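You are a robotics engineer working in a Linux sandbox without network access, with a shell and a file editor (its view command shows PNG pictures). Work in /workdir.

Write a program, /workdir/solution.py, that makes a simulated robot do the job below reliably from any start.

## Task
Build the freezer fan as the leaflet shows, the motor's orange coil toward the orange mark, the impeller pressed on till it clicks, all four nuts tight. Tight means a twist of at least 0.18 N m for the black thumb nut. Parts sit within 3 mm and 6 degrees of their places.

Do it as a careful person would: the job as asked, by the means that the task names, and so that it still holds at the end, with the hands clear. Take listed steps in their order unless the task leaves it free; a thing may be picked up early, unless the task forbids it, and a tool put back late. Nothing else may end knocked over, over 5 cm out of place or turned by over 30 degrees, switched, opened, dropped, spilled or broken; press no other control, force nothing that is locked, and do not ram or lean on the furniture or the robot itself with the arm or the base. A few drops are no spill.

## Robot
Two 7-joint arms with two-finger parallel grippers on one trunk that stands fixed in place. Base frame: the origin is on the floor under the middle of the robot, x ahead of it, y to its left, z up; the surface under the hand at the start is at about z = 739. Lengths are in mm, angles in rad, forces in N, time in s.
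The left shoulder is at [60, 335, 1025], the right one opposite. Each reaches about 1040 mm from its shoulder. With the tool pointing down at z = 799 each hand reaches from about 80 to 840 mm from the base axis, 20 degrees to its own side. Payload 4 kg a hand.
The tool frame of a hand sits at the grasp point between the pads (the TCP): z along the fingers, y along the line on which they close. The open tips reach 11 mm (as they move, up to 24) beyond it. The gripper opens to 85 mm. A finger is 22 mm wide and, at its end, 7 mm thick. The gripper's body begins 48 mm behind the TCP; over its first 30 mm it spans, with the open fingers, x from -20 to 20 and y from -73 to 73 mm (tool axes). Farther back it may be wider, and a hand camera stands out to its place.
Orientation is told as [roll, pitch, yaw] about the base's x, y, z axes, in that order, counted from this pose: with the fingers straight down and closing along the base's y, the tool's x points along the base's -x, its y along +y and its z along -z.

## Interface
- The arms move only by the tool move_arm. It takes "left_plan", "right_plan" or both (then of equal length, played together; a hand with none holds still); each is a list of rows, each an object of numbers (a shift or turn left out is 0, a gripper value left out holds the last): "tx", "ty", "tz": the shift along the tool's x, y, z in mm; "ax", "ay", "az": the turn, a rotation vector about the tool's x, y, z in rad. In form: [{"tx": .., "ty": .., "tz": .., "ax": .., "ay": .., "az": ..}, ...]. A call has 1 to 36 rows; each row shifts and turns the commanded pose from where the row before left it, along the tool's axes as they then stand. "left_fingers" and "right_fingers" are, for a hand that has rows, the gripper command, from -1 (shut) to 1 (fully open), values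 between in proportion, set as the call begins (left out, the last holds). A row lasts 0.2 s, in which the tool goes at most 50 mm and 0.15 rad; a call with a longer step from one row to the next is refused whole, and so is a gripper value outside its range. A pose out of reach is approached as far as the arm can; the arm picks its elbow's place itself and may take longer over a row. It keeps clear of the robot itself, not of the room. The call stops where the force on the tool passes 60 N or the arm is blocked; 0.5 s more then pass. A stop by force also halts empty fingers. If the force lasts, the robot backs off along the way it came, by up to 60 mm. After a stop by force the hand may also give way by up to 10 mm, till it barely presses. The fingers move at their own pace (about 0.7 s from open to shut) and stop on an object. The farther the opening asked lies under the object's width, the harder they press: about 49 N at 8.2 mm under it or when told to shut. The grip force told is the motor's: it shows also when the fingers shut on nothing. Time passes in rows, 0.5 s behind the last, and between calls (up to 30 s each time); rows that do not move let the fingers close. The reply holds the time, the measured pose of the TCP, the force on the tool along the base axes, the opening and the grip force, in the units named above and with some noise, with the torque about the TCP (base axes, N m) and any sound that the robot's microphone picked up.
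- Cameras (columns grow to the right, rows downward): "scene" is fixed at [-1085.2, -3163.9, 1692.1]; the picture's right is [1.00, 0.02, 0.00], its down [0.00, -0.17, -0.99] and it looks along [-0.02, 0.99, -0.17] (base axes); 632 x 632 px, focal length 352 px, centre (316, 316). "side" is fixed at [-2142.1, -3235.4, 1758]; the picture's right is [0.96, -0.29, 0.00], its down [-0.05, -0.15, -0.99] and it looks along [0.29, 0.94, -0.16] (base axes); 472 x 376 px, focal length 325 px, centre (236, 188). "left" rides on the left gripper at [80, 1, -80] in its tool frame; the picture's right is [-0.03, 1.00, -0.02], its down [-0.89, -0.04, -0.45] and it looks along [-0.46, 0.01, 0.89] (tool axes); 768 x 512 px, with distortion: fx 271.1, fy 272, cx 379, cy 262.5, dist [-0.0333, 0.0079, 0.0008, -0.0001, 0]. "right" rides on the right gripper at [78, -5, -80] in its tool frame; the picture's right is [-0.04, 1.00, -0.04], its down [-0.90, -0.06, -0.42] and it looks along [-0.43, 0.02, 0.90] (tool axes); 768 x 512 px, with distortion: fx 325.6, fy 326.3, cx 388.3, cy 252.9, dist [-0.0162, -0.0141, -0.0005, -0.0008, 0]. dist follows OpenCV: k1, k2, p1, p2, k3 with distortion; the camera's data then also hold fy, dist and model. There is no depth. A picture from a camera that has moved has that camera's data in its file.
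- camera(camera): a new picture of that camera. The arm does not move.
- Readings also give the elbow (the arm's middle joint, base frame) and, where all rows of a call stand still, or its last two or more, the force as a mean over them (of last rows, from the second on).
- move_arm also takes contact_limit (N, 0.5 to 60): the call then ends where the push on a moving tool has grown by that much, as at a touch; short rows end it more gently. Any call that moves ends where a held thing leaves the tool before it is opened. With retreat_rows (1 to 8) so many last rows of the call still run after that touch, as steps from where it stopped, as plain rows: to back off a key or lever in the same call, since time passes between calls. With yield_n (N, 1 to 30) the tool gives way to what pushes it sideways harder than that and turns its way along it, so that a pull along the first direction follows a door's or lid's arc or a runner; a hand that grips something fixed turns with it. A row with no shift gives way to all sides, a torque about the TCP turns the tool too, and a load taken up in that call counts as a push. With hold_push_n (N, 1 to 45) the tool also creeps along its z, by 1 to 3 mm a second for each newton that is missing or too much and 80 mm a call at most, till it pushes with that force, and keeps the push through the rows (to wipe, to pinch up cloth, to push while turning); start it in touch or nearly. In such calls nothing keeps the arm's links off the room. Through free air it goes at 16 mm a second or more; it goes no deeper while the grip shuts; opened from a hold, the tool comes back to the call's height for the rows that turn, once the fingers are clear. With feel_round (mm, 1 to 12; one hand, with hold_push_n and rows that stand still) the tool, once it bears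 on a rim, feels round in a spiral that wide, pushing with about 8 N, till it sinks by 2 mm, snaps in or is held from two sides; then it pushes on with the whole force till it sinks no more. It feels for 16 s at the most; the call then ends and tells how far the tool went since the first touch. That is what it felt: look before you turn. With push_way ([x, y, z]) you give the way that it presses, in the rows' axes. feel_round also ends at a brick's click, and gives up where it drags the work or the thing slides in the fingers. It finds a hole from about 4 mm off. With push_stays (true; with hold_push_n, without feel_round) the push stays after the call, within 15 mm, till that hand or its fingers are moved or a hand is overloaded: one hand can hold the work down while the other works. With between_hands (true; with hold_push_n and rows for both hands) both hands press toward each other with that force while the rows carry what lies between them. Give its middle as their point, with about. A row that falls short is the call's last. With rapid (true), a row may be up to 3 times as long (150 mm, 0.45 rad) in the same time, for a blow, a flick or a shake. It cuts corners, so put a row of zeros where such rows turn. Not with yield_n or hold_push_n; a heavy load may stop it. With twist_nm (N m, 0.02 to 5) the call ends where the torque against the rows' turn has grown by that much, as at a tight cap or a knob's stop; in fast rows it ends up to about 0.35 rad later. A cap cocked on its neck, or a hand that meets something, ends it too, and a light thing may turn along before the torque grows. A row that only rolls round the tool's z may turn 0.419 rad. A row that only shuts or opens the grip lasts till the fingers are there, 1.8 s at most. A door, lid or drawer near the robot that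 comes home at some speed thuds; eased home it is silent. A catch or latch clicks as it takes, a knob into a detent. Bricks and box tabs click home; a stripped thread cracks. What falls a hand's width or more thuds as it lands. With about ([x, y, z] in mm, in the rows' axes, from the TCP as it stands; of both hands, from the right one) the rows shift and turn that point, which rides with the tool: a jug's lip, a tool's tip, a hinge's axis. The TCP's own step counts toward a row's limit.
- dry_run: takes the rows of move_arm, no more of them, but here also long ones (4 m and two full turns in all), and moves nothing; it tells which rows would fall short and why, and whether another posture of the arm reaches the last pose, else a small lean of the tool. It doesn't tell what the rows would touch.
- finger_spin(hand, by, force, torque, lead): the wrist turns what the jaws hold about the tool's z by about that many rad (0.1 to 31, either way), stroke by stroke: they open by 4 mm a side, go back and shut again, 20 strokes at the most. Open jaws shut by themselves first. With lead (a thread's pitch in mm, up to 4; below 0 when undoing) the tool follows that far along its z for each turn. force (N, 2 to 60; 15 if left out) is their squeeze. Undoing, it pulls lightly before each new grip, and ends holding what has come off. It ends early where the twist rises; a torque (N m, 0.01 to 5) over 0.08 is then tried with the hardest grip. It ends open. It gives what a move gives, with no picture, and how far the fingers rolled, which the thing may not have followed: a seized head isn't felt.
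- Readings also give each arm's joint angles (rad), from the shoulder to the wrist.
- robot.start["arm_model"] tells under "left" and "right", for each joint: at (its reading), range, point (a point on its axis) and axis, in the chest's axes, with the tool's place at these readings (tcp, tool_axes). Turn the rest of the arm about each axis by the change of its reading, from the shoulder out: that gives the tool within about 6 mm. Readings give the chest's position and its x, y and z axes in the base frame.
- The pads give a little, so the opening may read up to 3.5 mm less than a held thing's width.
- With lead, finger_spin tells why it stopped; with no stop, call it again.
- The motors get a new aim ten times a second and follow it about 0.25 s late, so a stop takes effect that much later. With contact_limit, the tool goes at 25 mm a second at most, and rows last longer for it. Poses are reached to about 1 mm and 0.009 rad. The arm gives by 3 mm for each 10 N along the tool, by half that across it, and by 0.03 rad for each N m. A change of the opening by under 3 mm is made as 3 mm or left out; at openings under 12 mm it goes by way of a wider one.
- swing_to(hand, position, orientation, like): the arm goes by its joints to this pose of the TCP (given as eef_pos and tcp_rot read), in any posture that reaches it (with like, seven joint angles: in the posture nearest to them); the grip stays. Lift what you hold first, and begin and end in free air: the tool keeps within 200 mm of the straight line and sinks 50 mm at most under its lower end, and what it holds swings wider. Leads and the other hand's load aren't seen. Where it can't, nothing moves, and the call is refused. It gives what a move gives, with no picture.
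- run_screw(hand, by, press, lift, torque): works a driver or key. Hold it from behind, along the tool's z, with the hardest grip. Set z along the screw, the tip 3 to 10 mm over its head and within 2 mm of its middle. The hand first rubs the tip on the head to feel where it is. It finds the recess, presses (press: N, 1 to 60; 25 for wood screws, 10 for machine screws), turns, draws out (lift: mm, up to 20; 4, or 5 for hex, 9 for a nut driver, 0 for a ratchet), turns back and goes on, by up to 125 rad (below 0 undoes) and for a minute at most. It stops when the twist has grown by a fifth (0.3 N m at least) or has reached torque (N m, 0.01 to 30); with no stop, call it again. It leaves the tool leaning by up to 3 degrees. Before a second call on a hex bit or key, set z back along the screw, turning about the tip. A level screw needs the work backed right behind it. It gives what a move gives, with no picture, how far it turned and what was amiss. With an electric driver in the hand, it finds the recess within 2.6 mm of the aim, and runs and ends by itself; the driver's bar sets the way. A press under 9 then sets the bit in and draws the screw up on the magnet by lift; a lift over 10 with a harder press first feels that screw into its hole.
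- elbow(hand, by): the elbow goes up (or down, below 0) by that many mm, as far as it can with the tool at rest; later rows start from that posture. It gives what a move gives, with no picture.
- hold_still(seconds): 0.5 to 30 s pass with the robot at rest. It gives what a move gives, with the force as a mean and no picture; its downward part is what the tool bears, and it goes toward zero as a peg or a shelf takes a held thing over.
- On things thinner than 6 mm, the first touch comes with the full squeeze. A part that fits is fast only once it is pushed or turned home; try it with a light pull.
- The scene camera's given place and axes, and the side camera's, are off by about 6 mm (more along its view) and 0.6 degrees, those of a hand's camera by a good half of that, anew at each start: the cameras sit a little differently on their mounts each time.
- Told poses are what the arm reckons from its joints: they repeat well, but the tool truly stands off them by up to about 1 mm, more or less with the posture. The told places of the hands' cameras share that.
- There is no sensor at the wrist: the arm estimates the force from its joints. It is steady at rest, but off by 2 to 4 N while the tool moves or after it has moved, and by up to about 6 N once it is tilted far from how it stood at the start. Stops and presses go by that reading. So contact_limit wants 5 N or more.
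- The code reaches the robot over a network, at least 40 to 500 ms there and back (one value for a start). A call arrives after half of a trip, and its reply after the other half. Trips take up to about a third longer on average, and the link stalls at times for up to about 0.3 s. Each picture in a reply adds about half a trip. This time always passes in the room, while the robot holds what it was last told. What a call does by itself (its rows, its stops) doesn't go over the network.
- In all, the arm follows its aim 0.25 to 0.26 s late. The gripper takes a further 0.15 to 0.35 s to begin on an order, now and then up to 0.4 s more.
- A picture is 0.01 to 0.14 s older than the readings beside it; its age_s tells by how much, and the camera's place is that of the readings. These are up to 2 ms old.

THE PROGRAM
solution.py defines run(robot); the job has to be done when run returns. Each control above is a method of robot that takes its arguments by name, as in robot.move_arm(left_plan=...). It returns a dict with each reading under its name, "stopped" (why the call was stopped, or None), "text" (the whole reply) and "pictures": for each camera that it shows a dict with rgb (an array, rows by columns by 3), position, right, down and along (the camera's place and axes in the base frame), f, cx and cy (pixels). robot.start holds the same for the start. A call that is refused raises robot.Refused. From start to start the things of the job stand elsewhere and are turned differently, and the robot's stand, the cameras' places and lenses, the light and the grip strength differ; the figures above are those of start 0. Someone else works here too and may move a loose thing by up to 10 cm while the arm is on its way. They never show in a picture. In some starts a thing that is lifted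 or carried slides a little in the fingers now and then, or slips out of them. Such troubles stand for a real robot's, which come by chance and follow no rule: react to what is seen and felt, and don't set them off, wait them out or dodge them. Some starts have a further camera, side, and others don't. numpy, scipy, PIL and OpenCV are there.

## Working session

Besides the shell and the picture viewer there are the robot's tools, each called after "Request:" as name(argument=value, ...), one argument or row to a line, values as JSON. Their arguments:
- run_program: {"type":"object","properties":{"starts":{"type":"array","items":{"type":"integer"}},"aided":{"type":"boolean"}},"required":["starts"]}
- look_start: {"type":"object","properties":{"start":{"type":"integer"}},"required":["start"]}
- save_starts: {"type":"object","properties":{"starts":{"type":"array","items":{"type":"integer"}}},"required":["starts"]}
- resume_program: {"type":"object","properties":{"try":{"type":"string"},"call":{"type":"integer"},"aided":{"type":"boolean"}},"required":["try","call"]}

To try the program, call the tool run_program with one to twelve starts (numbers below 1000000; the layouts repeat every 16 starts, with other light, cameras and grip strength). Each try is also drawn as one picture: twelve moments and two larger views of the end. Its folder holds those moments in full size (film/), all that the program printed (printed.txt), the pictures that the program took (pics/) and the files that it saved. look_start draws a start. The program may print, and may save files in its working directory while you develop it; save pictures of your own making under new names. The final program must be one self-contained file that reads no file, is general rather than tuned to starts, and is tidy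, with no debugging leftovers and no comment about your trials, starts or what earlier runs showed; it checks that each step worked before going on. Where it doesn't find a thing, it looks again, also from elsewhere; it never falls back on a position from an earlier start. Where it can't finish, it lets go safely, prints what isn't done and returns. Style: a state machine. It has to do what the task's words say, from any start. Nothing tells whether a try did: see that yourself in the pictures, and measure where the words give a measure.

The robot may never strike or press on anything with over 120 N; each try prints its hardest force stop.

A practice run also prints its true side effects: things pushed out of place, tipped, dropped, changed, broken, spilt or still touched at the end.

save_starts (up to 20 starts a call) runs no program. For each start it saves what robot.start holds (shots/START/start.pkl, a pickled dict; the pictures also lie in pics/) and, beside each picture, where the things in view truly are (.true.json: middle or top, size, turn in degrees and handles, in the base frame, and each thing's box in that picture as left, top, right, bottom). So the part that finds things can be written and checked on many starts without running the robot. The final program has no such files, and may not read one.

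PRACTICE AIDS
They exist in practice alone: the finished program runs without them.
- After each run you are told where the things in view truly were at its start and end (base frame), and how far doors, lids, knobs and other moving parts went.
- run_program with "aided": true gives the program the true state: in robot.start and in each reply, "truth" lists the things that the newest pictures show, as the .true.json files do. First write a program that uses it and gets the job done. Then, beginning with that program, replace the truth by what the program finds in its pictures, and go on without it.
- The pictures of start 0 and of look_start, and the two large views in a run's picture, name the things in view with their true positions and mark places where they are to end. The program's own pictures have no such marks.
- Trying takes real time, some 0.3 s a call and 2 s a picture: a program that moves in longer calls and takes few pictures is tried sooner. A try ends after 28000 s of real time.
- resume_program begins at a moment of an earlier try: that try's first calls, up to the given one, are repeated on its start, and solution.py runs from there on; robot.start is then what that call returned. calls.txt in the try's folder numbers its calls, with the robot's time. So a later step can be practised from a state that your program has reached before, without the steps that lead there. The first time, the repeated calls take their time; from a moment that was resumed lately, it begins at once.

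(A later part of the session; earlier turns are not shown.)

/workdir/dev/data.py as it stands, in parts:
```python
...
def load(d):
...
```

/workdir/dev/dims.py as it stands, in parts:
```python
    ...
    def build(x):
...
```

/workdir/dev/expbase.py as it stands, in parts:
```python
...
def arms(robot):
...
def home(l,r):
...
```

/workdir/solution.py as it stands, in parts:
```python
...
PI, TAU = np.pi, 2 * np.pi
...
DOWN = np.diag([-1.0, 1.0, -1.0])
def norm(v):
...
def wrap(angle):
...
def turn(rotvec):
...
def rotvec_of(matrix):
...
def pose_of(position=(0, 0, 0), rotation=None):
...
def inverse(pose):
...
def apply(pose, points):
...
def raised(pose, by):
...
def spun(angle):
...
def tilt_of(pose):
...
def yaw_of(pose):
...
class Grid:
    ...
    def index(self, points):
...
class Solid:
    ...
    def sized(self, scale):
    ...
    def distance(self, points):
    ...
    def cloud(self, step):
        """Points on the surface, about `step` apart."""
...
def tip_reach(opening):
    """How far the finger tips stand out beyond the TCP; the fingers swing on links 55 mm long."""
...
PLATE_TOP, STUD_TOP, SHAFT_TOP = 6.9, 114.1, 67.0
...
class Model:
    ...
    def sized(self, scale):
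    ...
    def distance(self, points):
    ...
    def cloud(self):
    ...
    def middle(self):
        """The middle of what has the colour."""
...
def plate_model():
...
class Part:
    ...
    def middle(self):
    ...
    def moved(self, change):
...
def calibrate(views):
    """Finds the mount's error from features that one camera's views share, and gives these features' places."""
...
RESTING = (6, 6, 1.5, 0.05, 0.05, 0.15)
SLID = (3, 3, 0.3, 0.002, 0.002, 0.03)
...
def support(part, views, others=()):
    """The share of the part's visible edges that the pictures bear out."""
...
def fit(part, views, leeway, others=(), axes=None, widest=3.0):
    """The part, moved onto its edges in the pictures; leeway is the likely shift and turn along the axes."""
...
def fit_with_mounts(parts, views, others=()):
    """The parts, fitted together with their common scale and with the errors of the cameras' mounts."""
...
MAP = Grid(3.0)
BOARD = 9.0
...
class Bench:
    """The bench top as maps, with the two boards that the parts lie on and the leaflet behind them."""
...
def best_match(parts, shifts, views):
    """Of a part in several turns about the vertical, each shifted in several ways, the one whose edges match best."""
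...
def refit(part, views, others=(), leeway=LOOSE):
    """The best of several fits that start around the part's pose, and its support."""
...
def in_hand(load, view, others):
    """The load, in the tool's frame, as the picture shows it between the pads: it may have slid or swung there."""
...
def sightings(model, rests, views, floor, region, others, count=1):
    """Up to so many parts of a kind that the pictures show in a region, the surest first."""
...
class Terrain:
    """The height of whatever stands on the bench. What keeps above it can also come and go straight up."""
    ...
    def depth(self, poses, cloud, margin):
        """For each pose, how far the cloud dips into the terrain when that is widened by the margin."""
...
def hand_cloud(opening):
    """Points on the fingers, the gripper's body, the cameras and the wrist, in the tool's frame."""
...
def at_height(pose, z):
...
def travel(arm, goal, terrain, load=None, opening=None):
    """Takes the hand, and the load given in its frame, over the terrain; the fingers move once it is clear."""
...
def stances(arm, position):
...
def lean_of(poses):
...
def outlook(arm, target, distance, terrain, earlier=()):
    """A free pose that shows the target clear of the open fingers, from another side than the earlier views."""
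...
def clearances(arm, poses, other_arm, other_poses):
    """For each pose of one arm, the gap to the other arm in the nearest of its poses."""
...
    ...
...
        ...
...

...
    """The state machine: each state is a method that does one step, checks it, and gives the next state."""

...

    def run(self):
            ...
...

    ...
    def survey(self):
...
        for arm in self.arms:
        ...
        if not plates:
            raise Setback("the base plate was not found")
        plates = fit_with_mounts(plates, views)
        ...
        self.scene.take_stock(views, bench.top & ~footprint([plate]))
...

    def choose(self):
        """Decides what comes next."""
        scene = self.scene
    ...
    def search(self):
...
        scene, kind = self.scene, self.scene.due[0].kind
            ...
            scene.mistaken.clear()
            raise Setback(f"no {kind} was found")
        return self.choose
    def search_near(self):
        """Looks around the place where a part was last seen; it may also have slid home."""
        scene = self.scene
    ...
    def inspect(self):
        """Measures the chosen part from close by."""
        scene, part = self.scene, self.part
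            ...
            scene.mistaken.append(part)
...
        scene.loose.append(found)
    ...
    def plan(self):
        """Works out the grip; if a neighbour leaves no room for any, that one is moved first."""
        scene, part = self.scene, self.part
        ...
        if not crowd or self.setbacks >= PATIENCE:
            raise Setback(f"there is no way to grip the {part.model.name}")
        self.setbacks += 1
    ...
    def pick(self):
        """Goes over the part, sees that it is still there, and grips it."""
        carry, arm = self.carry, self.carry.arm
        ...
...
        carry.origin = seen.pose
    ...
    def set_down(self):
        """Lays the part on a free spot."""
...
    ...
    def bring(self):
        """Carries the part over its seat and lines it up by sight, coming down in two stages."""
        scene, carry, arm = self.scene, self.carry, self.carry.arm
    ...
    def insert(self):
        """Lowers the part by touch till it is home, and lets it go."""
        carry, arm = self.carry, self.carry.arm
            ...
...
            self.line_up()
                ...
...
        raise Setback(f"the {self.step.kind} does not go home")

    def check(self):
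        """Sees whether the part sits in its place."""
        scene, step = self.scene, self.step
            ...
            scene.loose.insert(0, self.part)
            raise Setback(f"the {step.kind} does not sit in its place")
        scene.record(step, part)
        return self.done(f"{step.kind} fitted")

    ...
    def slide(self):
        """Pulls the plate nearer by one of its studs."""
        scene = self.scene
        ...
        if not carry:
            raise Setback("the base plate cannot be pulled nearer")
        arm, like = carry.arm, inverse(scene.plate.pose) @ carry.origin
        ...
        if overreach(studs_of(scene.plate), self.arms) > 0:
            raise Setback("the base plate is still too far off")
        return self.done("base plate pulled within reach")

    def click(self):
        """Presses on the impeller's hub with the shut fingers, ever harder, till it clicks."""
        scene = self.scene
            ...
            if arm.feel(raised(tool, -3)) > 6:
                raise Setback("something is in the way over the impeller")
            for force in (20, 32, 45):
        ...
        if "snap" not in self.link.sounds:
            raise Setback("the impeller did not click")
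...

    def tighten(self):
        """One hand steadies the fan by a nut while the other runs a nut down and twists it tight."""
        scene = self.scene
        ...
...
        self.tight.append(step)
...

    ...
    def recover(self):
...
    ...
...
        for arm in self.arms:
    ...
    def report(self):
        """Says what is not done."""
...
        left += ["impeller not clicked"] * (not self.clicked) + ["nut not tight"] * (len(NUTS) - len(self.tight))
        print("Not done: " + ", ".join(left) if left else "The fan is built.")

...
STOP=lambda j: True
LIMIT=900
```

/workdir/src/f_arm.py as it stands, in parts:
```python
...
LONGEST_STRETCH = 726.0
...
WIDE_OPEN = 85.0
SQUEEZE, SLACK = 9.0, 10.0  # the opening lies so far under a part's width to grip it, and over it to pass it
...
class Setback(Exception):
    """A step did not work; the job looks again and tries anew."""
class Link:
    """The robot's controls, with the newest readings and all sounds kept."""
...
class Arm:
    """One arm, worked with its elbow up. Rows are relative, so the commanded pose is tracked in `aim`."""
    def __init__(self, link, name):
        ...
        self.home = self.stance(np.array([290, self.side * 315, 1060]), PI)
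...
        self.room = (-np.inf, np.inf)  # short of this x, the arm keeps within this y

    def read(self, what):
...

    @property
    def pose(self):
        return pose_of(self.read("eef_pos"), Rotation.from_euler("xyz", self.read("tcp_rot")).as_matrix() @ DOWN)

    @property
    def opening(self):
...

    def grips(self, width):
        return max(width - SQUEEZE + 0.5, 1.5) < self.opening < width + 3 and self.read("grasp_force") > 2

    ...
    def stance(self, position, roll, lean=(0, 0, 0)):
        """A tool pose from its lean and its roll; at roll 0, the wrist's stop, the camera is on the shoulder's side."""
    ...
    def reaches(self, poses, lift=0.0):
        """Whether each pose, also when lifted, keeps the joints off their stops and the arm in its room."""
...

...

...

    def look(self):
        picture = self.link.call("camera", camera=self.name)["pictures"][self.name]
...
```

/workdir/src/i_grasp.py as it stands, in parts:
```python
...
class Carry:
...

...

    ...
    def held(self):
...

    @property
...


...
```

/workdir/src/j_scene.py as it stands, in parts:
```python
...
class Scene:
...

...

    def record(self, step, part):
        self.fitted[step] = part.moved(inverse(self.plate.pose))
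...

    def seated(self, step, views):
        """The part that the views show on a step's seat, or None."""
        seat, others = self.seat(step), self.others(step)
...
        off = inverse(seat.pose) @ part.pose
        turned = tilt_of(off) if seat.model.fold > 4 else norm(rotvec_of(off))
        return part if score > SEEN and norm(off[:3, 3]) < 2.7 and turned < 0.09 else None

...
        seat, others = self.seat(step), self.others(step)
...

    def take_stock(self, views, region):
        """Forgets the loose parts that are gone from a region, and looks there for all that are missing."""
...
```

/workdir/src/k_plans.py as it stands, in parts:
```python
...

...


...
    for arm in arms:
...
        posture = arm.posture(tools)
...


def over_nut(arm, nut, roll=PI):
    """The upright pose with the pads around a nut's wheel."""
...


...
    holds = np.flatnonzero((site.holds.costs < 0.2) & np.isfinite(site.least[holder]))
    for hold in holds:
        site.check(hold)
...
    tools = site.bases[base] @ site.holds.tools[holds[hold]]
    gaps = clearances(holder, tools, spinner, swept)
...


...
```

```bash
cd /workdir && python - <<'EOF'
p='src/f_arm.py'; s=open(p).read()
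s=s.replace('''        self.room = (-np.inf, np.inf)''','''        self.home_joints = self.home_elbow = None
        self.room = (-np.inf, np.inf)''')
s=s.replace('''    def grips(self, width):''','''    @property
    def parked(self):
        return norm(self.aim[:3, 3] - self.home[:3, 3]) < 10

    def grips(self, width):''')
s=s.replace('''    def look(self):''','''    def unfold(self):
        """Swings from however the arm stands into the posture that all other moves keep, and parks."""
        self.swing_to(pose_of((350 - 50 * self.side, 335 * self.side, 1060), turn(Z * self.side * PI / 2) @ DOWN), ELBOW_UP)
        self.move(self.home, opening=WIDE_OPEN)
        self.home_joints, self.home_elbow = self.read("joint angles"), self.read("elbow")

    def twist_about(self, point):
        """The twist (N m) that the hand bears about the vertical through a point."""
        return self.read("moment")[2] + np.cross(self.pose[:3, 3] - point, self.read("ft_force"))[2] / 1000

    def look(self):''')
s=s.replace('''WIDE_OPEN = 85.0''','''ELBOW_UP = (0, 0, 0, 1.8, 0, 1.3, 1.57)
WIDE_OPEN = 85.0''')
open(p,'w').write(s)

p='src/i_grasp.py'; s=open(p).read()
s=s.replace('''        return Part(self.load.model, self.arm.pose @ self.load.pose)
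''','''        return self.load.moved(self.arm.pose)

    @property
    def way_left(self):
        return self.held.middle[2] - Part(self.load.model, self.target).middle[2]
''')
s=s.replace('''    def tool_at(self, pose):
        return pose @ inverse(self.load.pose)''','''    def tool_at(self, pose, above=0.0):
        return raised(pose @ inverse(self.load.pose), above)''')
open(p,'w').write(s)

p='src/k_plans.py'; s=open(p).read()
s=s[:s.index("def over_nut")]+'''def gap_between(part, other):
    return other.model.distance(apply(inverse(other.pose), part.cloud[::7])).min()


def plan_poke(point, arms):
    """The arm and the pose, as upright as can be, that set the shut finger tips on a point."""
    options = []
    for arm in arms:
        tools = stances(arm, point) @ pose_of(-Z * tip_reach(0))
        posture = arm.posture(tools)
        costs = 10 * lean_of(tools) + 0.03 * posture.twist ** 2 + posture.stretch / 200 + 0.4 * arm.parked
        options += [(cost, arm, tool) for cost, tool, able in zip(costs, tools, arm.reaches(tools, 60)) if able]
    if not options:
        raise Setback("no hand reaches the spot to press")
    return min(options, key=lambda option: option[0])[1:]


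def over_nut(arm, nut, roll=PI):
    """The upright pose with the pads around a nut's wheel."""
    return arm.stance(nut.pose[:3, 3] + Z * (4.5 + tip_reach(2 * nut.model.radius)), roll)


def steadying_holds(site, holder, spinner, swept):
    """The poses in which the holder pinches the site's nut, each after its cost, clear of the spinner's poses."""
    holds = np.flatnonzero((site.holds.costs < 0.2) & np.isfinite(site.least[holder]))
    for hold in holds:
        site.check(hold)
    costs = site.costs[holder][holds] + site.holds.costs[holds, None]
    hold, base = np.nonzero(np.isfinite(costs))
    tools = site.bases[base] @ site.holds.tools[holds[hold]]
    gaps = clearances(holder, tools, spinner, swept)
    return [(cost + max(40 - gap, 0) / 15, tool) for cost, gap, tool in zip(costs[hold, base], gaps, tools) if gap > 5]


def plan_tightening(scene, step, arms):
    """Which hand spins a nut, which one steadies the fan by another nut, and in what pose."""
    nut, options = scene.placed(step), []
    sites = [Site(scene.placed(other), scene.terrain(other), arms, 40, 0.3) for other in NUTS if other is not step]
    for (spinner, holder), site in itertools.product((arms, arms[::-1]), sites):
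        grip = over_nut(spinner, nut)
        if spinner.reaches(grip, 30):
            swept = np.array([*spinner.route(spinner.home, raised(grip, 30), 45),
                              *(over_nut(spinner, nut, roll) for roll in np.arange(16) * TAU / 16)])
            ease = norm(site.part.middle - nut.middle) / 100 - spinner.posture(grip).stretch / 200
            options += [(cost - ease, spinner, holder, tool) for cost, tool in steadying_holds(site, holder, spinner, swept)]
    if not options:
        raise Setback("the hands have no room to tighten a nut")
    return min(options, key=lambda option: option[0])[1:]


'''
open(p,'w').write(s)

p='src/j_scene.py'; s=open(p).read()
s=s.replace('''    def record(self''','''    def on_stud(self, step):
        """A nut as far down as it was last seen, and right on its stud's axis."""
        return Part(self.models[step.kind], at_height(self.seat(step).pose, self.placed(step).pose[2, 3]))

    def record(self''')
open(p,'w').write(s)
EOF
rm src/l_job.py
cat > src/l_worker.py <<'EOF'
# ------------------------------------------------------------------------------------------ skills

# For the left arm, mirrored for the right: the hand's x, y and roll for the first looks, and the spots seen next.
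HIGH_LOOKS = ((420, 300, 0.9), (600, 380, 0), (620, 130, -1.2), (560, 40, 1.5), (420, 100, 2.2), (400, 280, 2.3))
LOW_LOOKS = ((430, 450), (600, 450), (770, 450), (770, 270), (600, 270), (430, 270), (430, 90), (600, 90), (770, 90))
PITCH = 1.0
TWIST_ASKED, TWIST_AIMED = 0.18, 0.27


class Worker:
    """The skills that the job's states are made of."""

    def __init__(self, robot):
        self.link = Link(robot)
        self.arms = [Arm(self.link, name) for name in ("left", "right")]
        self.chance = np.random.default_rng(0)
        self.scene = None
        self.carry = None  # how a part is being moved
        self.setbacks = 0  # since the last step that worked

    def jitter(self, size):
        return self.chance.uniform(-size, size, 3) * (1, 1, 0)

    def whims(self, model):
        """Further costs of the holds: the arm at work is preferred, and setbacks lead to other choices."""
        unrest, count = 0.25 * np.clip(self.setbacks - 1, 0, 4), len(holds_of(model).costs)
        return {arm: 0.4 * arm.parked + unrest * (self.chance.random(count) + 2 * self.chance.random()) for arm in self.arms}

    def park(self, arm, terrain=None):
        if not arm.parked:
            travel(arm, arm.home, terrain or self.scene.overhead())
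            if norm(arm.read("elbow") - arm.home_elbow) > 40:
                arm.swing_to(arm.home, arm.home_joints)

    def use(self, arm, terrain=None):
        """Gets the other arm out of this one's way."""
        self.park(self.arms[arm is self.arms[0]], terrain)

    def views_of(self, point, distance, count, arm=None, terrain=None):
        """Pictures of a point from several sides."""
        arm = arm or min(self.arms, key=lambda each: norm(each.shoulder - point) + 100 * each.parked)
        views, terrain = [], terrain or self.scene.overhead()
        self.use(arm, terrain)
        while len(views) < count and (pose := outlook(arm, point, distance, terrain, views)) is not None:
            travel(arm, pose, terrain, opening=WIDE_OPEN)
            views.append(arm.look())
        return views

    def overview(self):
        """Pictures from high over the bench, where nothing can be in the way."""
        views = []
        for arm in self.arms:
            for x, y, roll in HIGH_LOOKS:
                arm.move(arm.stance((x, arm.side * y, 1060) + self.jitter(10), PI + arm.side * roll))
                views.append(arm.look())
            arm.move(arm.home)
        return views

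    def sweep(self, level, terrain):
        """Nearer pictures of the whole bench, from other places each time."""
        return [view for arm in self.arms for x, y in LOW_LOOKS
                for view in self.views_of((x, arm.side * y, level + 15) + self.jitter(30), 300, 1, arm, terrain)]

    def map_bench(self, views):
        """Calibrates the cameras and maps the bench; beside the robot the left arm keeps in, away from the cupboard."""
        points = np.vstack([calibrate([view for view in views if view.mount is arm.mount]) for arm in self.arms])
        bench = Bench(views, points, np.median(points[points[:, 2] < 775, 2]) - BOARD)
        self.arms[0].room = bench.front + 20, MAP.points(0)[bench.boards][:, 1].max(initial=360) + 80
        return bench

    def find_fan(self, point):
        """Looks at a point of the fan, and from farther off if the fan has been moved; gives the pictures."""
        views = self.views_of(point, 200, 2 + bool(self.setbacks))
        if not self.scene.track(views):
            views = self.views_of(self.scene.plate.middle + 50 * Z, 280, 4)
            if not self.scene.trace(views):
                raise Setback("the fan was not found")
        return views

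    def see_fan(self, arm):
        """How the fan has moved since it was last seen, as this hand's camera shows it."""
        before = self.scene.plate.pose
        if not self.scene.track([arm.look()]):
            raise Setback("the fan is not where it was")
        return self.scene.plate.pose @ inverse(before)

    def hover(self, arm, tool, opening):
        """Brings the hand over a pose, just clear of all that stands there."""
        self.use(arm)
        lift = self.scene.terrain().depth(tool[None], hand_cloud(round(opening)), 12)[0]
        travel(arm, raised(tool, max(lift, 0) + 12), self.scene.overhead(), opening=opening)

    def grip(self, arm, tool, width):
        """Comes down by touch from over a pose, and closes on a thing of that width."""
        arm.move(at_height(tool, arm.aim[2, 3]), step=5)
        if arm.feel(tool) > 1.5:
            raise Setback("the hand met something on its way down")
        arm.fingers(max(width - SQUEEZE, 0))
        if not arm.grips(width):
            raise Setback(f"the fingers closed to {arm.opening:.1f} mm on a width of {width:.1f} mm")

    def line_up(self):
        """Measures the load and the fan in one picture, and tells whether the fan was seen."""
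        scene, carry = self.scene, self.carry
        if not carry.arm.grips(carry.width):
            raise Setback(f"the {carry.load.model.name} left the fingers")
        view, before = carry.arm.look(), scene.plate.pose
        seen = scene.track([view], [carry.held])
        carry.target = scene.plate.pose @ inverse(before) @ carry.target
        carry.load = in_hand(carry.load, view, scene.others())
        return seen

    def release(self):
        """Opens the fingers, and gives the part as it stands."""
        part = self.carry.held
        self.carry.arm.fingers(self.carry.width + SLACK)
        self.carry = None
        return part

    def lay_down(self, pose):
        """Sets the load down by touch and lets it go."""
        carry, arm = self.carry, self.carry.arm
        travel(arm, carry.tool_at(pose, 25), self.scene.overhead(), carry.load)
        carry.load = in_hand(carry.load, arm.look(), [])
        arm.move(carry.tool_at(pose, 15), step=8)
        arm.feel(carry.tool_at(pose, -6), limit=5.5)
        return self.release()

    def run_down(self, spinner, lowest):
        """Spins a nut down its thread, and tells whether the twist rose before the hand had sunk to that height."""
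        for _ in range(4):
            angle = min((spinner.pose[2, 3] - lowest) * TAU / PITCH, 31.0)
            if angle > 1 and "twist" in str(spinner.control("finger_spin", by=angle, lead=PITCH, torque=0.3)["stopped"]):
                return True
        return False

    def twist_tight(self, spinner, holder, width):
        """Twists a nut on in small steps, and gives the most twist that the resting hand has borne for it."""
        axis, most = spinner.aim[:3, 3], 0.0
        for _ in range(3):
            spinner.move(spinner.stance(axis, PI + 0.5))
            slack = holder.twist_about(axis)
            spinner.fingers(0)
            for _ in range(8):
                spinner.play([spinner.aim @ spun(angle) for angle in (0.06, 0.12, 0.12, 0.12)])
                most = max(most, slack - holder.twist_about(axis))
                if most > TWIST_AIMED:
                    break
            spinner.fingers(width + SLACK)
            if most > TWIST_AIMED:
                break
        return most


EOF
cat > src/m_job.py <<'EOF'
# --------------------------------------------------------------------------------------------- job

PATIENCE = 14  # setbacks in a row after which the job is given up


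class Job(Worker):
    """The state machine: each state is a method that does one step, checks it, and gives the next state."""

    def __init__(self, robot):
        super().__init__(robot)
        self.part = None  # the part that is being dealt with, where it was last seen
        self.step = None
        self.clicked = False
        self.tight = []

    def run(self):
        state = self.survey
        while state:
            try:
                state = state()
            except (Setback, ArithmeticError, LookupError, TypeError, ValueError, cv2.error) as setback:
                state = self.failed(f"{state.__name__}: {setback}")

    def done(self, news):
        print(news)
        self.part, self.setbacks = None, 0
        self.scene.mistaken.clear()
        return self.choose

    def failed(self, news):
        print(news)
        self.setbacks += 1
        return self.recover if self.setbacks < PATIENCE + 4 else self.report

    # Looking

    def survey(self):
        """Calibrates the cameras, maps the bench, and finds the plate and the parts."""
        for arm in self.arms:
            arm.unfold()
        views = self.overview()
        bench = self.map_bench(views)
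        unknown = Terrain(np.full(MAP.shape, bench.level + STUD_TOP + 6), [bench.leaflet_cloud])
        views += self.sweep(bench.level, unknown)
        bench, model = self.map_bench(views), plate_model().sized(0.96)
        plates = sightings(model, model.faces, views, bench.floor, bench.top, [])
        if not plates:
            raise Setback("the base plate was not found")
        plates = fit_with_mounts(plates, views)
        close = [view for arm in self.arms[::-1] for view in self.views_of(plates[0].middle + 25 * Z, 250, 5, arm, unknown)]
        plate = marked_side(*fit_with_mounts(plates, views + close), close)
        bench.level = plate.pose[2, 3]
        self.scene = Scene(bench, plate)
        self.scene.take_stock(views, bench.top & ~footprint([plate]))
        return self.done(f"base plate and {len(self.scene.loose)} parts found")

    def choose(self):
        """Decides what comes next."""
        scene = self.scene
        if not scene.fitted and self.setbacks < 4 and overreach(studs_of(scene.plate), self.arms) > 0:
            return self.slide
        if IMPELLER in scene.fitted and not self.clicked:
            return self.click
        if not scene.due:
            return self.tighten if len(self.tight) < len(NUTS) else self.retire
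        self.part = next((part for part in scene.loose if part.model.name == scene.due[0].kind), None)
        return self.inspect if self.part else self.search

    def search(self):
        """Looks over the whole bench again."""
        scene, kind = self.scene, self.scene.due[0].kind
        scene.take_stock(self.sweep(scene.bench.level, scene.overhead()), scene.bench.top)
        if not any(part.model.name == kind for part in scene.loose):
            scene.mistaken.clear()
            raise Setback(f"no {kind} was found")
        return self.choose

    def search_near(self):
        """Looks around the place where a part was last seen; it may also have slid home."""
        scene = self.scene
        spot, self.part = np.array([*self.part.middle[:2], scene.bench.level + 20]), None
        views = self.views_of(spot, 290, 5)
        if norm(spot - scene.plate.middle) < 120:
            for self.step in scene.due:
                if scene.seated(self.step, views):
                    return self.check
        scene.take_stock(views, scene.bench.top & (norm(MAP.points(spot[2]) - spot) < 190))
        return self.choose

    def inspect(self):
        """Measures the chosen part from close by."""
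        scene, part = self.scene, self.part
        found = scene.identify(part, self.views_of(part.middle, 155 + part.model.radius / 2, 3))
        scene.loose.remove(part)
        if not found:
            scene.mistaken.append(part)
            raise Setback(f"the {part.model.name} is not where it was seen")
        scene.loose.append(found)
        self.part = found
        return self.plan

    # Moving a part

    def plan(self):
        """Works out the grip; if a neighbour leaves no room for any, that one is moved first."""
        scene, part = self.scene, self.part
        self.carry = plan_carry(scene, part, self.arms, self.whims(part.model))
        if self.carry:
            return self.pick
        crowd = [other for other in scene.loose if other is not part and gap_between(part, other) < 35]
        if not crowd or self.setbacks >= PATIENCE:
            raise Setback(f"there is no way to grip the {part.model.name}")
        self.setbacks += 1
        self.part = min(crowd, key=lambda other: gap_between(part, other) + self.chance.uniform(0, 25))
        return self.inspect

    def pick(self):
        """Goes over the part, sees that it is still there, and grips it."""
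        carry, arm = self.carry, self.carry.arm
        part, others = Part(self.part.model, carry.origin), self.scene.others(self.part)
        self.hover(arm, carry.tool_at(carry.origin), carry.width + SLACK)
        views = [arm.look()]
        seen = fit(part, views, SLID, others)
        if support(seen, views, others) < SEEN * 0.85 ** (1 + self.setbacks) or norm(seen.middle - part.middle) > 4:
            raise Setback(f"the {part.model.name} is not under the hand")
        carry.origin = seen.pose
        self.grip(arm, carry.tool_at(carry.origin), carry.width)
        carry.load = carry.load.moved(pose_of((seen.middle - carry.held.middle) @ arm.pose[:3, :3] * (1, 0, 1)))
        self.scene.loose.remove(self.part)
        return self.bring if carry.to_seat else self.set_down

    def set_down(self):
        """Lays the part on a free spot."""
        self.scene.loose.insert(0, self.lay_down(self.carry.target))
        self.part = None
        return self.choose

    def bring(self):
        """Carries the part over its seat and lines it up by sight, coming down in two stages."""
        scene, carry, arm = self.scene, self.carry, self.carry.arm
        self.step = min(scene.due, key=lambda step: norm(scene.seat(step).pose[:2, 3] - carry.target[:2, 3]))
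        entry = self.step.entry * carry.load.model.scale
        travel(arm, carry.tool_at(carry.target, entry + 30), scene.overhead(), carry.load)
        for height in (entry + 10, entry + 4):
            if not self.line_up():
                raise Setback("the fan is not where it was")
            arm.move(carry.tool_at(carry.target, height), step=8)
        return self.insert

    def insert(self):
        """Lowers the part by touch till it is home, and lets it go."""
        carry, arm = self.carry, self.carry.arm
        entry, self.link.sounds = self.step.entry * carry.load.model.scale, ""
        for attempt in range(4):
            arm.feel(carry.tool_at(carry.target, entry - 12 if carry.way_left > entry > 30 else -2.5), gently=20)
            if 10 < carry.way_left < entry - 8:
                self.line_up()
                arm.feel(carry.tool_at(carry.target, -2.5))
            if carry.way_left > 1.8 and attempt:
                arm.press(8 + 5 * attempt, **({"feel_round": 3} if carry.way_left > entry - 5 else {}))
            self.line_up()
            if carry.way_left < 1.8:
                self.part = self.release()
                return self.check
            if carry.way_left > entry - 5:
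                arm.move(raised(arm.aim, entry + 8 - carry.way_left), step=5)
                self.line_up()
                arm.move(carry.tool_at(carry.target, entry + 4), step=5)
        raise Setback(f"the {self.step.kind} does not go home")

    def check(self):
        """Sees whether the part sits in its place."""
        scene, step = self.scene, self.step
        part = scene.seated(step, self.find_fan(scene.seat(step).middle))
        if not part:
            self.part = scene.seat(step)
            scene.loose.insert(0, self.part)
            raise Setback(f"the {step.kind} does not sit in its place")
        scene.record(step, part)
        return self.done(f"{step.kind} fitted")

    # Working on the fan

    def slide(self):
        """Pulls the plate nearer by one of its studs."""
        scene = self.scene
        carry = plan_slide(scene, self.arms, self.whims(scene.plate.model))
        if not carry:
            raise Setback("the base plate cannot be pulled nearer")
        arm, like = carry.arm, inverse(scene.plate.pose) @ carry.origin
        self.hover(arm, carry.tool_at(carry.origin), carry.width + 2 * SLACK)
        self.grip(arm, self.see_fan(arm) @ carry.tool_at(carry.origin), carry.width)
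        arm.feel(at_height(carry.tool_at(carry.target), arm.aim[2, 3]), limit=12)
        scene.plate = Part(scene.plate.model, carry.held.pose @ inverse(like))
        arm.fingers(carry.width + 2 * SLACK)
        self.find_fan(scene.plate.middle)
        if overreach(studs_of(scene.plate), self.arms) > 0:
            raise Setback("the base plate is still too far off")
        return self.done("base plate pulled within reach")

    def click(self):
        """Presses on the impeller's hub with the shut fingers, ever harder, till it clicks."""
        scene = self.scene
        if "snap" not in self.link.sounds:
            impeller = scene.placed(IMPELLER)
            arm, tool = plan_poke(apply(impeller.pose, Z * impeller.model.cloud[:, 2].max()), self.arms)
            self.hover(arm, tool, 0)
            tool = self.see_fan(arm) @ tool
            arm.move(raised(tool, 8), step=8)
            if arm.feel(raised(tool, -3)) > 6:
                raise Setback("something is in the way over the impeller")
            for force in (20, 32, 45):
                if "snap" not in self.link.sounds:
                    arm.press(force)
            arm.move(raised(tool, 20), step=10)
        if "snap" not in self.link.sounds:
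            raise Setback("the impeller did not click")
        self.clicked = True
        scene.record(IMPELLER, scene.seated(IMPELLER, self.find_fan(scene.seat(IMPELLER).middle)) or scene.placed(IMPELLER))
        return self.done("impeller clicked")

    def tighten(self):
        """One hand steadies the fan by a nut while the other runs a nut down and twists it tight."""
        scene = self.scene
        left = [step for step in NUTS if step not in self.tight]
        step, width = left[self.setbacks % len(left)], scene.models["nut"].pinches[0][2]
        spinner, holder, hold = plan_tightening(scene, step, self.arms)
        self.hover(holder, hold, width + SLACK)
        self.grip(holder, self.see_fan(holder) @ hold, width)
        travel(spinner, raised(over_nut(spinner, scene.seat(step)), 25), scene.overhead(), opening=width + SLACK)
        self.see_fan(spinner)
        self.grip(spinner, over_nut(spinner, scene.on_stud(step)), width)
        down = self.run_down(spinner, over_nut(spinner, scene.seat(step))[2, 3] - NUT_TRAVEL - 2.5)
        twist = self.twist_tight(spinner, holder, width) if down else 0.0
        self.park(spinner)
        holder.fingers(width + SLACK)
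        sunk = scene.measure_nut(step, self.find_fan(scene.seat(step).middle))
        if twist < TWIST_ASKED or sunk < NUT_TRAVEL - 1.5:
            raise Setback(f"the nut has run down {sunk:.1f} mm and borne {twist:.2f} N m only")
        self.tight.append(step)
        return self.done(f"nut run down {sunk:.1f} mm and tightened with {twist:.2f} N m or more")

    # Starting over, and ending

    def recover(self):
        """Puts back what is held, frees the hands, and finds out what has changed."""
        if self.carry and self.part not in self.scene.loose:
            self.part = self.carry.held
            if self.carry.arm.grips(self.carry.width):
                self.part = self.lay_down(self.carry.origin)
                self.scene.loose.append(self.part)
        self.carry = None
        for arm in self.arms:
            if arm.read("grasp_force") > 2:
                arm.fingers(arm.opening + SLACK)
        if not self.scene:
            return self.survey if self.setbacks < 4 else self.report
        if not any(arm.parked for arm in self.arms):
            self.park(min(self.arms, key=lambda arm: lean_of(arm.pose)))
        if self.setbacks > PATIENCE:
            return self.retire
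        self.find_fan(self.scene.plate.middle + 50 * Z)
        return self.search_near if self.part and self.part not in self.scene.loose else self.choose

    def retire(self):
        """Takes the hands clear."""
        for arm in self.arms:
            self.park(arm)
        return self.report

    def report(self):
        """Says what is not done."""
        left = [f"{step.kind} not fitted" for step in STEPS if not self.scene or step not in self.scene.fitted]
        left += ["impeller not clicked"] * (not self.clicked) + ["nut not tight"] * (len(NUTS) - len(self.tight))
        print("Not done: " + ", ".join(left) if left else "The fan is built.")


def run(robot):
    Job(robot).run()
EOF
python - <<'EOF'
p='/workdir/src/j_scene.py'; s=open(p).read()
old=s[s.index("    def seated("):s.index("    def take_stock")]
new='''    def seated(self, step, views):
        """The part that the views show on a step's seat, or None."""
        seat, others = self.seat(step), self.others(step)
        guess = seat
        if step is IMPELLER:
            guess = best_match([Part(seat.model, seat.pose @ spun(yaw)) for yaw in np.arange(0, TAU / 5, 0.02)], [(0, 0, 0)], views)
        part, score = refit(guess, views, others, RESTING)
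        off = inverse(seat.pose) @ part.pose
        turned = tilt_of(off) if seat.model.fold > 4 else norm(rotvec_of(off))
        return part if score > SEEN and norm(off[:3, 3]) < 2.7 and turned < 0.09 else None

    def measure_nut(self, step, views):
        """Records how a nut sits on its stud, and gives how far it has run down."""
        seat, others = self.seat(step), self.others(step)
        fits = [fit(seat.moved(pose_of(-Z * sunk)), views, RESTING, others, widest=1.5) for sunk in np.arange(-1, NUT_TRAVEL + 1)]
        self.record(step, max(fits, key=lambda nut: support(nut, views, others)))
        return seat.middle[2] - self.placed(step).middle[2]

'''
open(p,'w').write(s.replace(old,new))
EOF
cat > dev/wrap.py <<'EOF'


# ---- development wrapper
import time as _t, pickle as _pk, traceback as _tb, resource as _rs, sys as _sys
np.set_printoptions(precision=2,suppress=True,linewidth=220)
_LOG=open('log.txt','w'); _T0=_t.time(); _print=print
class _D: n=0; pics=0; truth={}; views=[]; job=None; last=[]
def log(*a): _print(f'[{_D.n} p{_D.pics}]',*a,file=_LOG,flush=True)
def print(*a): _print(*a); log('>>>',*a)
def _ps(p): return f'{p[:3,3].round(1)} y{np.degrees(yaw_of(p)):.1f} t{np.degrees(tilt_of(p)):.1f}'
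def _tr(part):
    ts=[t for t in _D.last if t['name'].endswith(part.model.name.replace('fan','plate')) and 'centre' in t]
    if not ts: return ''
    c=apply(part.pose,(part.model.cloud.min(0)+part.model.cloud.max(0))/2); t=min(ts,key=lambda t:norm(t['centre']-c))
    return f"TRUTH d={(c-t['centre']).round(1)} y{t.get('yaw')} t{t.get('tilt')}"
_call=Link.call
def _logged(self,control,**a):
    t=_t.time(); _D.n+=1; r=_call(self,control,**a)
    if control=='camera':
        _D.pics+=1; _D.last=r.get('truth',[])
        for x in _D.last:
            if 'centre' in x: _D.truth[(x['name'],tuple(np.round(np.array(x['centre'])/3)))]=x
    else:
        h=a.get('hand') or ('left' if 'left_plan' in a else 'right')
        ex=[l for l in r['text'].split('\n') if not l.startswith(('time_s','left_','right_','chest')) and 'allow a turn' not in l]
        log(f"   {r['time_s']} {h[0]} {control[:6]}",{k.replace(h+'_',''):(len(v) if k.endswith('plan') else np.round(v,2).tolist()) for k,v in a.items() if k!='hand'},r[h+'_eef_pos'],r[h+'_tcp_rot'],'F',r[h+'_ft_force'],'Mz',r[h+'_moment'][2],'w',r[h+'_width'],r[h+'_grasp_force'],' | '.join(ex).replace("the force on the tool changed by as much as was asked; the commanded pose now lies on the row's line, as far along as the tool got",'TOUCH'),f'({_t.time()-t:.1f}s)')
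    return r
Link.call=_logged
def _after(owner,name,fn):
    f=getattr(owner,name) if owner else globals()[name]
    def g(*a,**k):
        t=_t.process_time(); r=f(*a,**k)
        try: m=fn(r,*a,**k)
        except Exception: m=_tb.format_exc()
        if m: log(f' {name}:',m,f'({_t.process_time()-t:.1f}s)')
        return r
    g.__name__=name
    if owner: setattr(owner,name,g)
    else: globals()[name]=g
def _looked(v,arm):
    v.n=_D.pics; _D.views.append(dict(n=_D.pics,call=_D.n,hand=arm.name,told=v.told,tool=v.tool,opening=v.opening,error=arm.mount.error,truth=_D.last,elbow=arm.read('elbow'),q=arm.read('joint angles'),scene=_brief(_D.job)))
def _brief(j):
    S=j.scene; c=j.carry
    return S and dict(plate=S.plate.pose,scale=S.plate.model.scale,fitted={STEPS.index(k):v.pose for k,v in S.fitted.items()},loose=[(p.model.name,p.pose) for p in S.loose],load=c and (c.load.model.name,c.load.pose),clicked=j.clicked,tight=[STEPS.index(k) for k in j.tight])
_after(Arm,'look',_looked)
_after(Arm,'twist_about',lambda r,a,p:f"{r:.3f} F{a.read('ft_force')} M{a.read('moment')}")
_after(Scene,'track',lambda r,S,v,h=():f'{r} {_ps(S.plate.pose)} s={support(Part(S.fan,S.plate.pose),v,[*S.loose,*h]):.2f} {_tr(S.plate)}')
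_after(Scene,'identify',lambda r,S,p,v:f'{p.model.name} '+(f'{_ps(r.pose)} moved {norm(r.middle-p.middle):.1f} s={support(r,v,S.others(p)):.2f} {_tr(r)}' if r else f'NONE {_ps(p.pose)} {_tr(p)}'))
def _seated(r,S,st,v):
    p=r or refit(S.seat(st),v,S.others(st),RESTING)[0]
    return f'{st.kind} {bool(r)} off {_ps(inverse(S.seat(st).pose)@p.pose)} s={support(p,v,S.others(st)):.2f} {_tr(p)}'
_after(Scene,'seated',_seated)
def _stock(r,S,v,reg):
    _D.last=list(_D.truth.values())
    return ''.join(f'\n      {p.model.name} {_ps(p.pose)} {_tr(p)}' for p in S.loose) or 'none'
_after(Scene,'take_stock',_stock)
_after(None,'in_hand',lambda r,l,v,o:f'shift {r.middle-l.middle} turn {np.degrees(rotvec_of(r.pose@inverse(l.pose)))} s={support(r.moved(v.tool),[v],o):.2f} {_tr(r.moved(v.tool))}')
def _carry(c,*a): return c and f'{c.arm.name} cost {c.cost:.2f} seat {c.to_seat} w{c.width:.1f} load {c.load.middle} lean {np.degrees([lean_of(c.tool_at(c.origin)),lean_of(c.tool_at(c.target))])} to {_ps(c.target)}' or 'NONE'
_after(None,'plan_carry',_carry); _after(None,'plan_slide',_carry)
_after(None,'plan_tightening',lambda r,*a:f'spinner {r[0].name} hold {r[2][:3,3]} lean {np.degrees(lean_of(r[2])):.0f}')
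_after(Worker,'map_bench',lambda b,j,v:f'level {b.level:.1f} front {b.front} boards {b.boards.sum()*9} leaflet {b.leaflet.pose[:3,3]} {b.leaflet.half} room {j.arms[0].room}')
_after(Worker,'line_up',lambda r,j:f'off {j.carry.held.middle-Part(j.carry.load.model,j.carry.target).middle}')
_STATES=[]
def _dump(j):
    b=j.scene and {k:(vars(v) if k=='leaflet' else v) for k,v in vars(j.scene.bench).items() if k!='leaflet_cloud'}
    _pk.dump(dict(bench=b,views=_D.views,truth=list(_D.truth.values()),states=_STATES,arms=[{k:(v.error if k=='mount' else v) for k,v in vars(a).items() if k!='link'} for a in j.arms]),open('state.pkl','wb'))
def _state(name):
    f=getattr(Job,name)
    def g(j):
        _D.job=j; log(f'== {name}  sim {j.link.readings.get("time_s")} real {_t.time()-_T0:.0f} cpu {_t.process_time():.0f} mem {_rs.getrusage(0).ru_maxrss//1000}')
        if name=='choose': _STATES.append((_D.n,_brief(j)))
        if name in('choose','report','recover'): _dump(j)
        if name=='choose' and STOP(j) or _t.time()-_T0>LIMIT and name in('choose','recover') and not getattr(j,'quit',0): j.quit=1; return j.retire if j.scene else None
        try: return f(j)
        except Exception as e:
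            if not isinstance(e,Setback): print(_tb.format_exc()); _dump(j); return None
            raise
    g.__name__=name; setattr(Job,name,g)
for _n in [n for n,f in vars(Job).items() if callable(f) and n not in('__init__','run','done','failed')]: _state(_n)
EOF
cat > dev/build.sh <<'EOF'
#!/bin/bash
# usage: build.sh 'stop condition on j' limit_seconds
cd /workdir; (cat src/*.py dev/wrap.py; echo "STOP=lambda j: ${1:-False}"; echo "LIMIT=${2:-9000}") > solution.py; python -m py_compile solution.py && python -c "exec(open('/workdir/solution.py').read())" && rm -f log.txt && echo built
EOF
chmod +x dev/build.sh; dev/build.sh True 900; python -m pyflakes solution.py 2>&1 | head
```

```text
built
python3.13: No module named pyflakes
```

Request:
run_program(
  starts=[160,166],
  aided=true,
)

```text
start 160: the program ran to its end; ended at 189 s after 90 calls; force stops 0; side effects: none; picture: runs/014_start160/film.png
truly, at the start (base frame, mm): fan base plate middle [625.0, -153.0, 795.0], turned -139.0 degrees; motor cushion middle [501.0, 60.0, 755.0], turned -100.0 degrees; fan motor middle [501.0, 153.0, 780.0], turned -67.0 degrees; drip ring middle [690.0, -402.0, 753.0], turned 125.0 degrees; fan shroud middle [701.0, 56.0, 766.0], turned -176.0 degrees; fan guard middle [676.0, -545.0, 756.0], turned -169.0 degrees; fan spacer middle [564.0, 235.0, 772.0], turned -42.0 degrees; fan spacer middle [580.0, 131.0, 772.0], turned -92.0 degrees; fan spacer middle [746.0, 209.0, 772.0], turned 178.0 degrees; fan spacer middle [581.0, 163.0, 772.0], turned 97.0 degrees; fan impeller middle [495.0, -359.0, 762.0], turned -63.0 degrees; black thumb nut middle [485.0, -444.0, 755.0], turned -25.0 degrees; black thumb nut middle [502.0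, 250.0, 755.0], turned -61.0 degrees; black thumb nut middle [652.0, -361.0, 755.0], turned 131.0 degrees; black thumb nut middle [366.0, -476.0, 755.0], turned -97.0 degrees; fan motor board middle [627.0, 121.0, 744.0], turned -100.0 degrees
truly, at the end (base frame, mm): fan base plate middle [625.0, -153.0, 795.0], turned -139.0 degrees; motor cushion middle [501.0, 60.0, 755.0], turned -100.0 degrees; fan motor middle [501.0, 153.0, 780.0], turned -67.0 degrees; drip ring middle [690.0, -402.0, 753.0], turned 125.0 degrees; fan shroud middle [701.0, 56.0, 766.0], turned -176.0 degrees; fan guard middle [676.0, -545.0, 756.0], turned -169.0 degrees; fan spacer middle [580.0, 131.0, 772.0], turned -92.0 degrees; fan impeller middle [495.0, -359.0, 762.0], turned -63.0 degrees; black thumb nut middle [485.0, -444.0, 755.0], turned -25.0 degrees; black thumb nut middle [652.0, -361.0, 755.0], turned 131.0 degrees; black thumb nut middle [366.0, -476.0, 755.0], turned -97.0 degrees; cleaning cupboard first door middle [205.0, 477.0, 953.0], turned to 0.0 degrees (shut 0.0, open 95.0); fan guard board middle [550.0, -444.0, 744.0], turned -115.0 degrees
truly, parts that move: cleaning cupboard first door turns from 0 (shut) to 95 (open) degrees: 0 at the start, 0 to 0 on the way, 0 at the end
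base plate and 14 parts found
Not done: cushion not fitted, motor not fitted, drip ring not fitted, impeller not fitted, spacer not fitted, spacer not fitted, spacer not fitted, spacer not fitted, shroud not fitted, guard not fitted, nut not fitted, nut not fitted, nut not fitted, nut not fitted, impeller not clicked, nut not tight, nut not tight, nut not tight, nut not tight

start 166: the program ran to its end; ended at 198 s after 91 calls; force stops 0; side effects: none; picture: runs/014_start166/film.png
truly, at the start (base frame, mm): fan base plate middle [736.0, 11.0, 799.0], turned 61.0 degrees; motor cushion middle [501.0, 204.0, 762.0], turned -84.0 degrees; fan motor middle [503.0, 279.0, 787.0], turned 63.0 degrees; drip ring middle [551.0, 362.0, 760.0], turned 25.0 degrees; fan shroud middle [635.0, 265.0, 773.0], turned 165.0 degrees; fan guard middle [710.0, -200.0, 763.0], turned 9.0 degrees; fan spacer middle [689.0, 453.0, 770.0], turned -147.0 degrees; fan spacer middle [605.0, 382.0, 779.0], turned -145.0 degrees; fan spacer middle [734.0, 432.0, 779.0], turned 167.0 degrees; fan spacer middle [739.0, 341.0, 779.0], turned 164.0 degrees; fan impeller middle [560.0, -207.0, 769.0], turned 100.0 degrees; black thumb nut middle [612.0, -291.0, 763.0], turned 60.0 degrees; black thumb nut middle [563.0, -319.0, 763.0], turned -173.0 degrees; black thumb nut middle [672.0, -355.0, 763.0], turned 70.0 degrees; black thumb nut middle [718.0, -320.0, 763.0], turned 75.0 degrees; cleaning cupboard first door middle [171.0, 552.0, 961.0], turned to 0.0 degrees (shut 0.0, open 95.0)
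truly, at the end (base frame, mm): fan base plate middle [736.0, 11.0, 799.0], turned 61.0 degrees; motor cushion middle [501.0, 204.0, 762.0], turned -84.0 degrees; fan motor middle [503.0, 279.0, 787.0], turned 63.0 degrees; drip ring middle [551.0, 362.0, 760.0], turned 25.0 degrees; fan shroud middle [635.0, 265.0, 773.0], turned 165.0 degrees; fan guard middle [710.0, -200.0, 763.0], turned 9.0 degrees; fan spacer middle [689.0, 453.0, 770.0], turned -147.0 degrees; fan spacer middle [605.0, 382.0, 779.0], turned -145.0 degrees; fan spacer middle [734.0, 432.0, 779.0], turned 167.0 degrees; fan spacer middle [739.0, 341.0, 779.0], turned 164.0 degrees; fan impeller middle [560.0, -207.0, 769.0], turned 100.0 degrees; black thumb nut middle [612.0, -291.0, 763.0], turned 60.0 degrees; black thumb nut middle [563.0, -319.0, 763.0], turned -173.0 degrees; black thumb nut middle [718.0, -320.0, 763.0], turned 75.0 degrees; cleaning cupboard first door middle [171.0, 552.0, 961.0], turned to 0.0 degrees (shut 0.0, open 95.0); fan motor board middle [603.0, 296.0, 751.0], turned -84.0 degrees
truly, parts that move: cleaning cupboard first door turns from 0 (shut) to 95 (open) degrees: 0 at the start, 0 to 0 on the way, 0 at the end
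base plate and 14 parts found
Not done: cushion not fitted, motor not fitted, drip ring not fitted, impeller not fitted, spacer not fitted, spacer not fitted, spacer not fitted, spacer not fitted, shroud not fitted, guard not fitted, nut not fitted, nut not fitted, nut not fitted, nut not fitted, impeller not clicked, nut not tight, nut not tight, nut not tight, nut not tight
```

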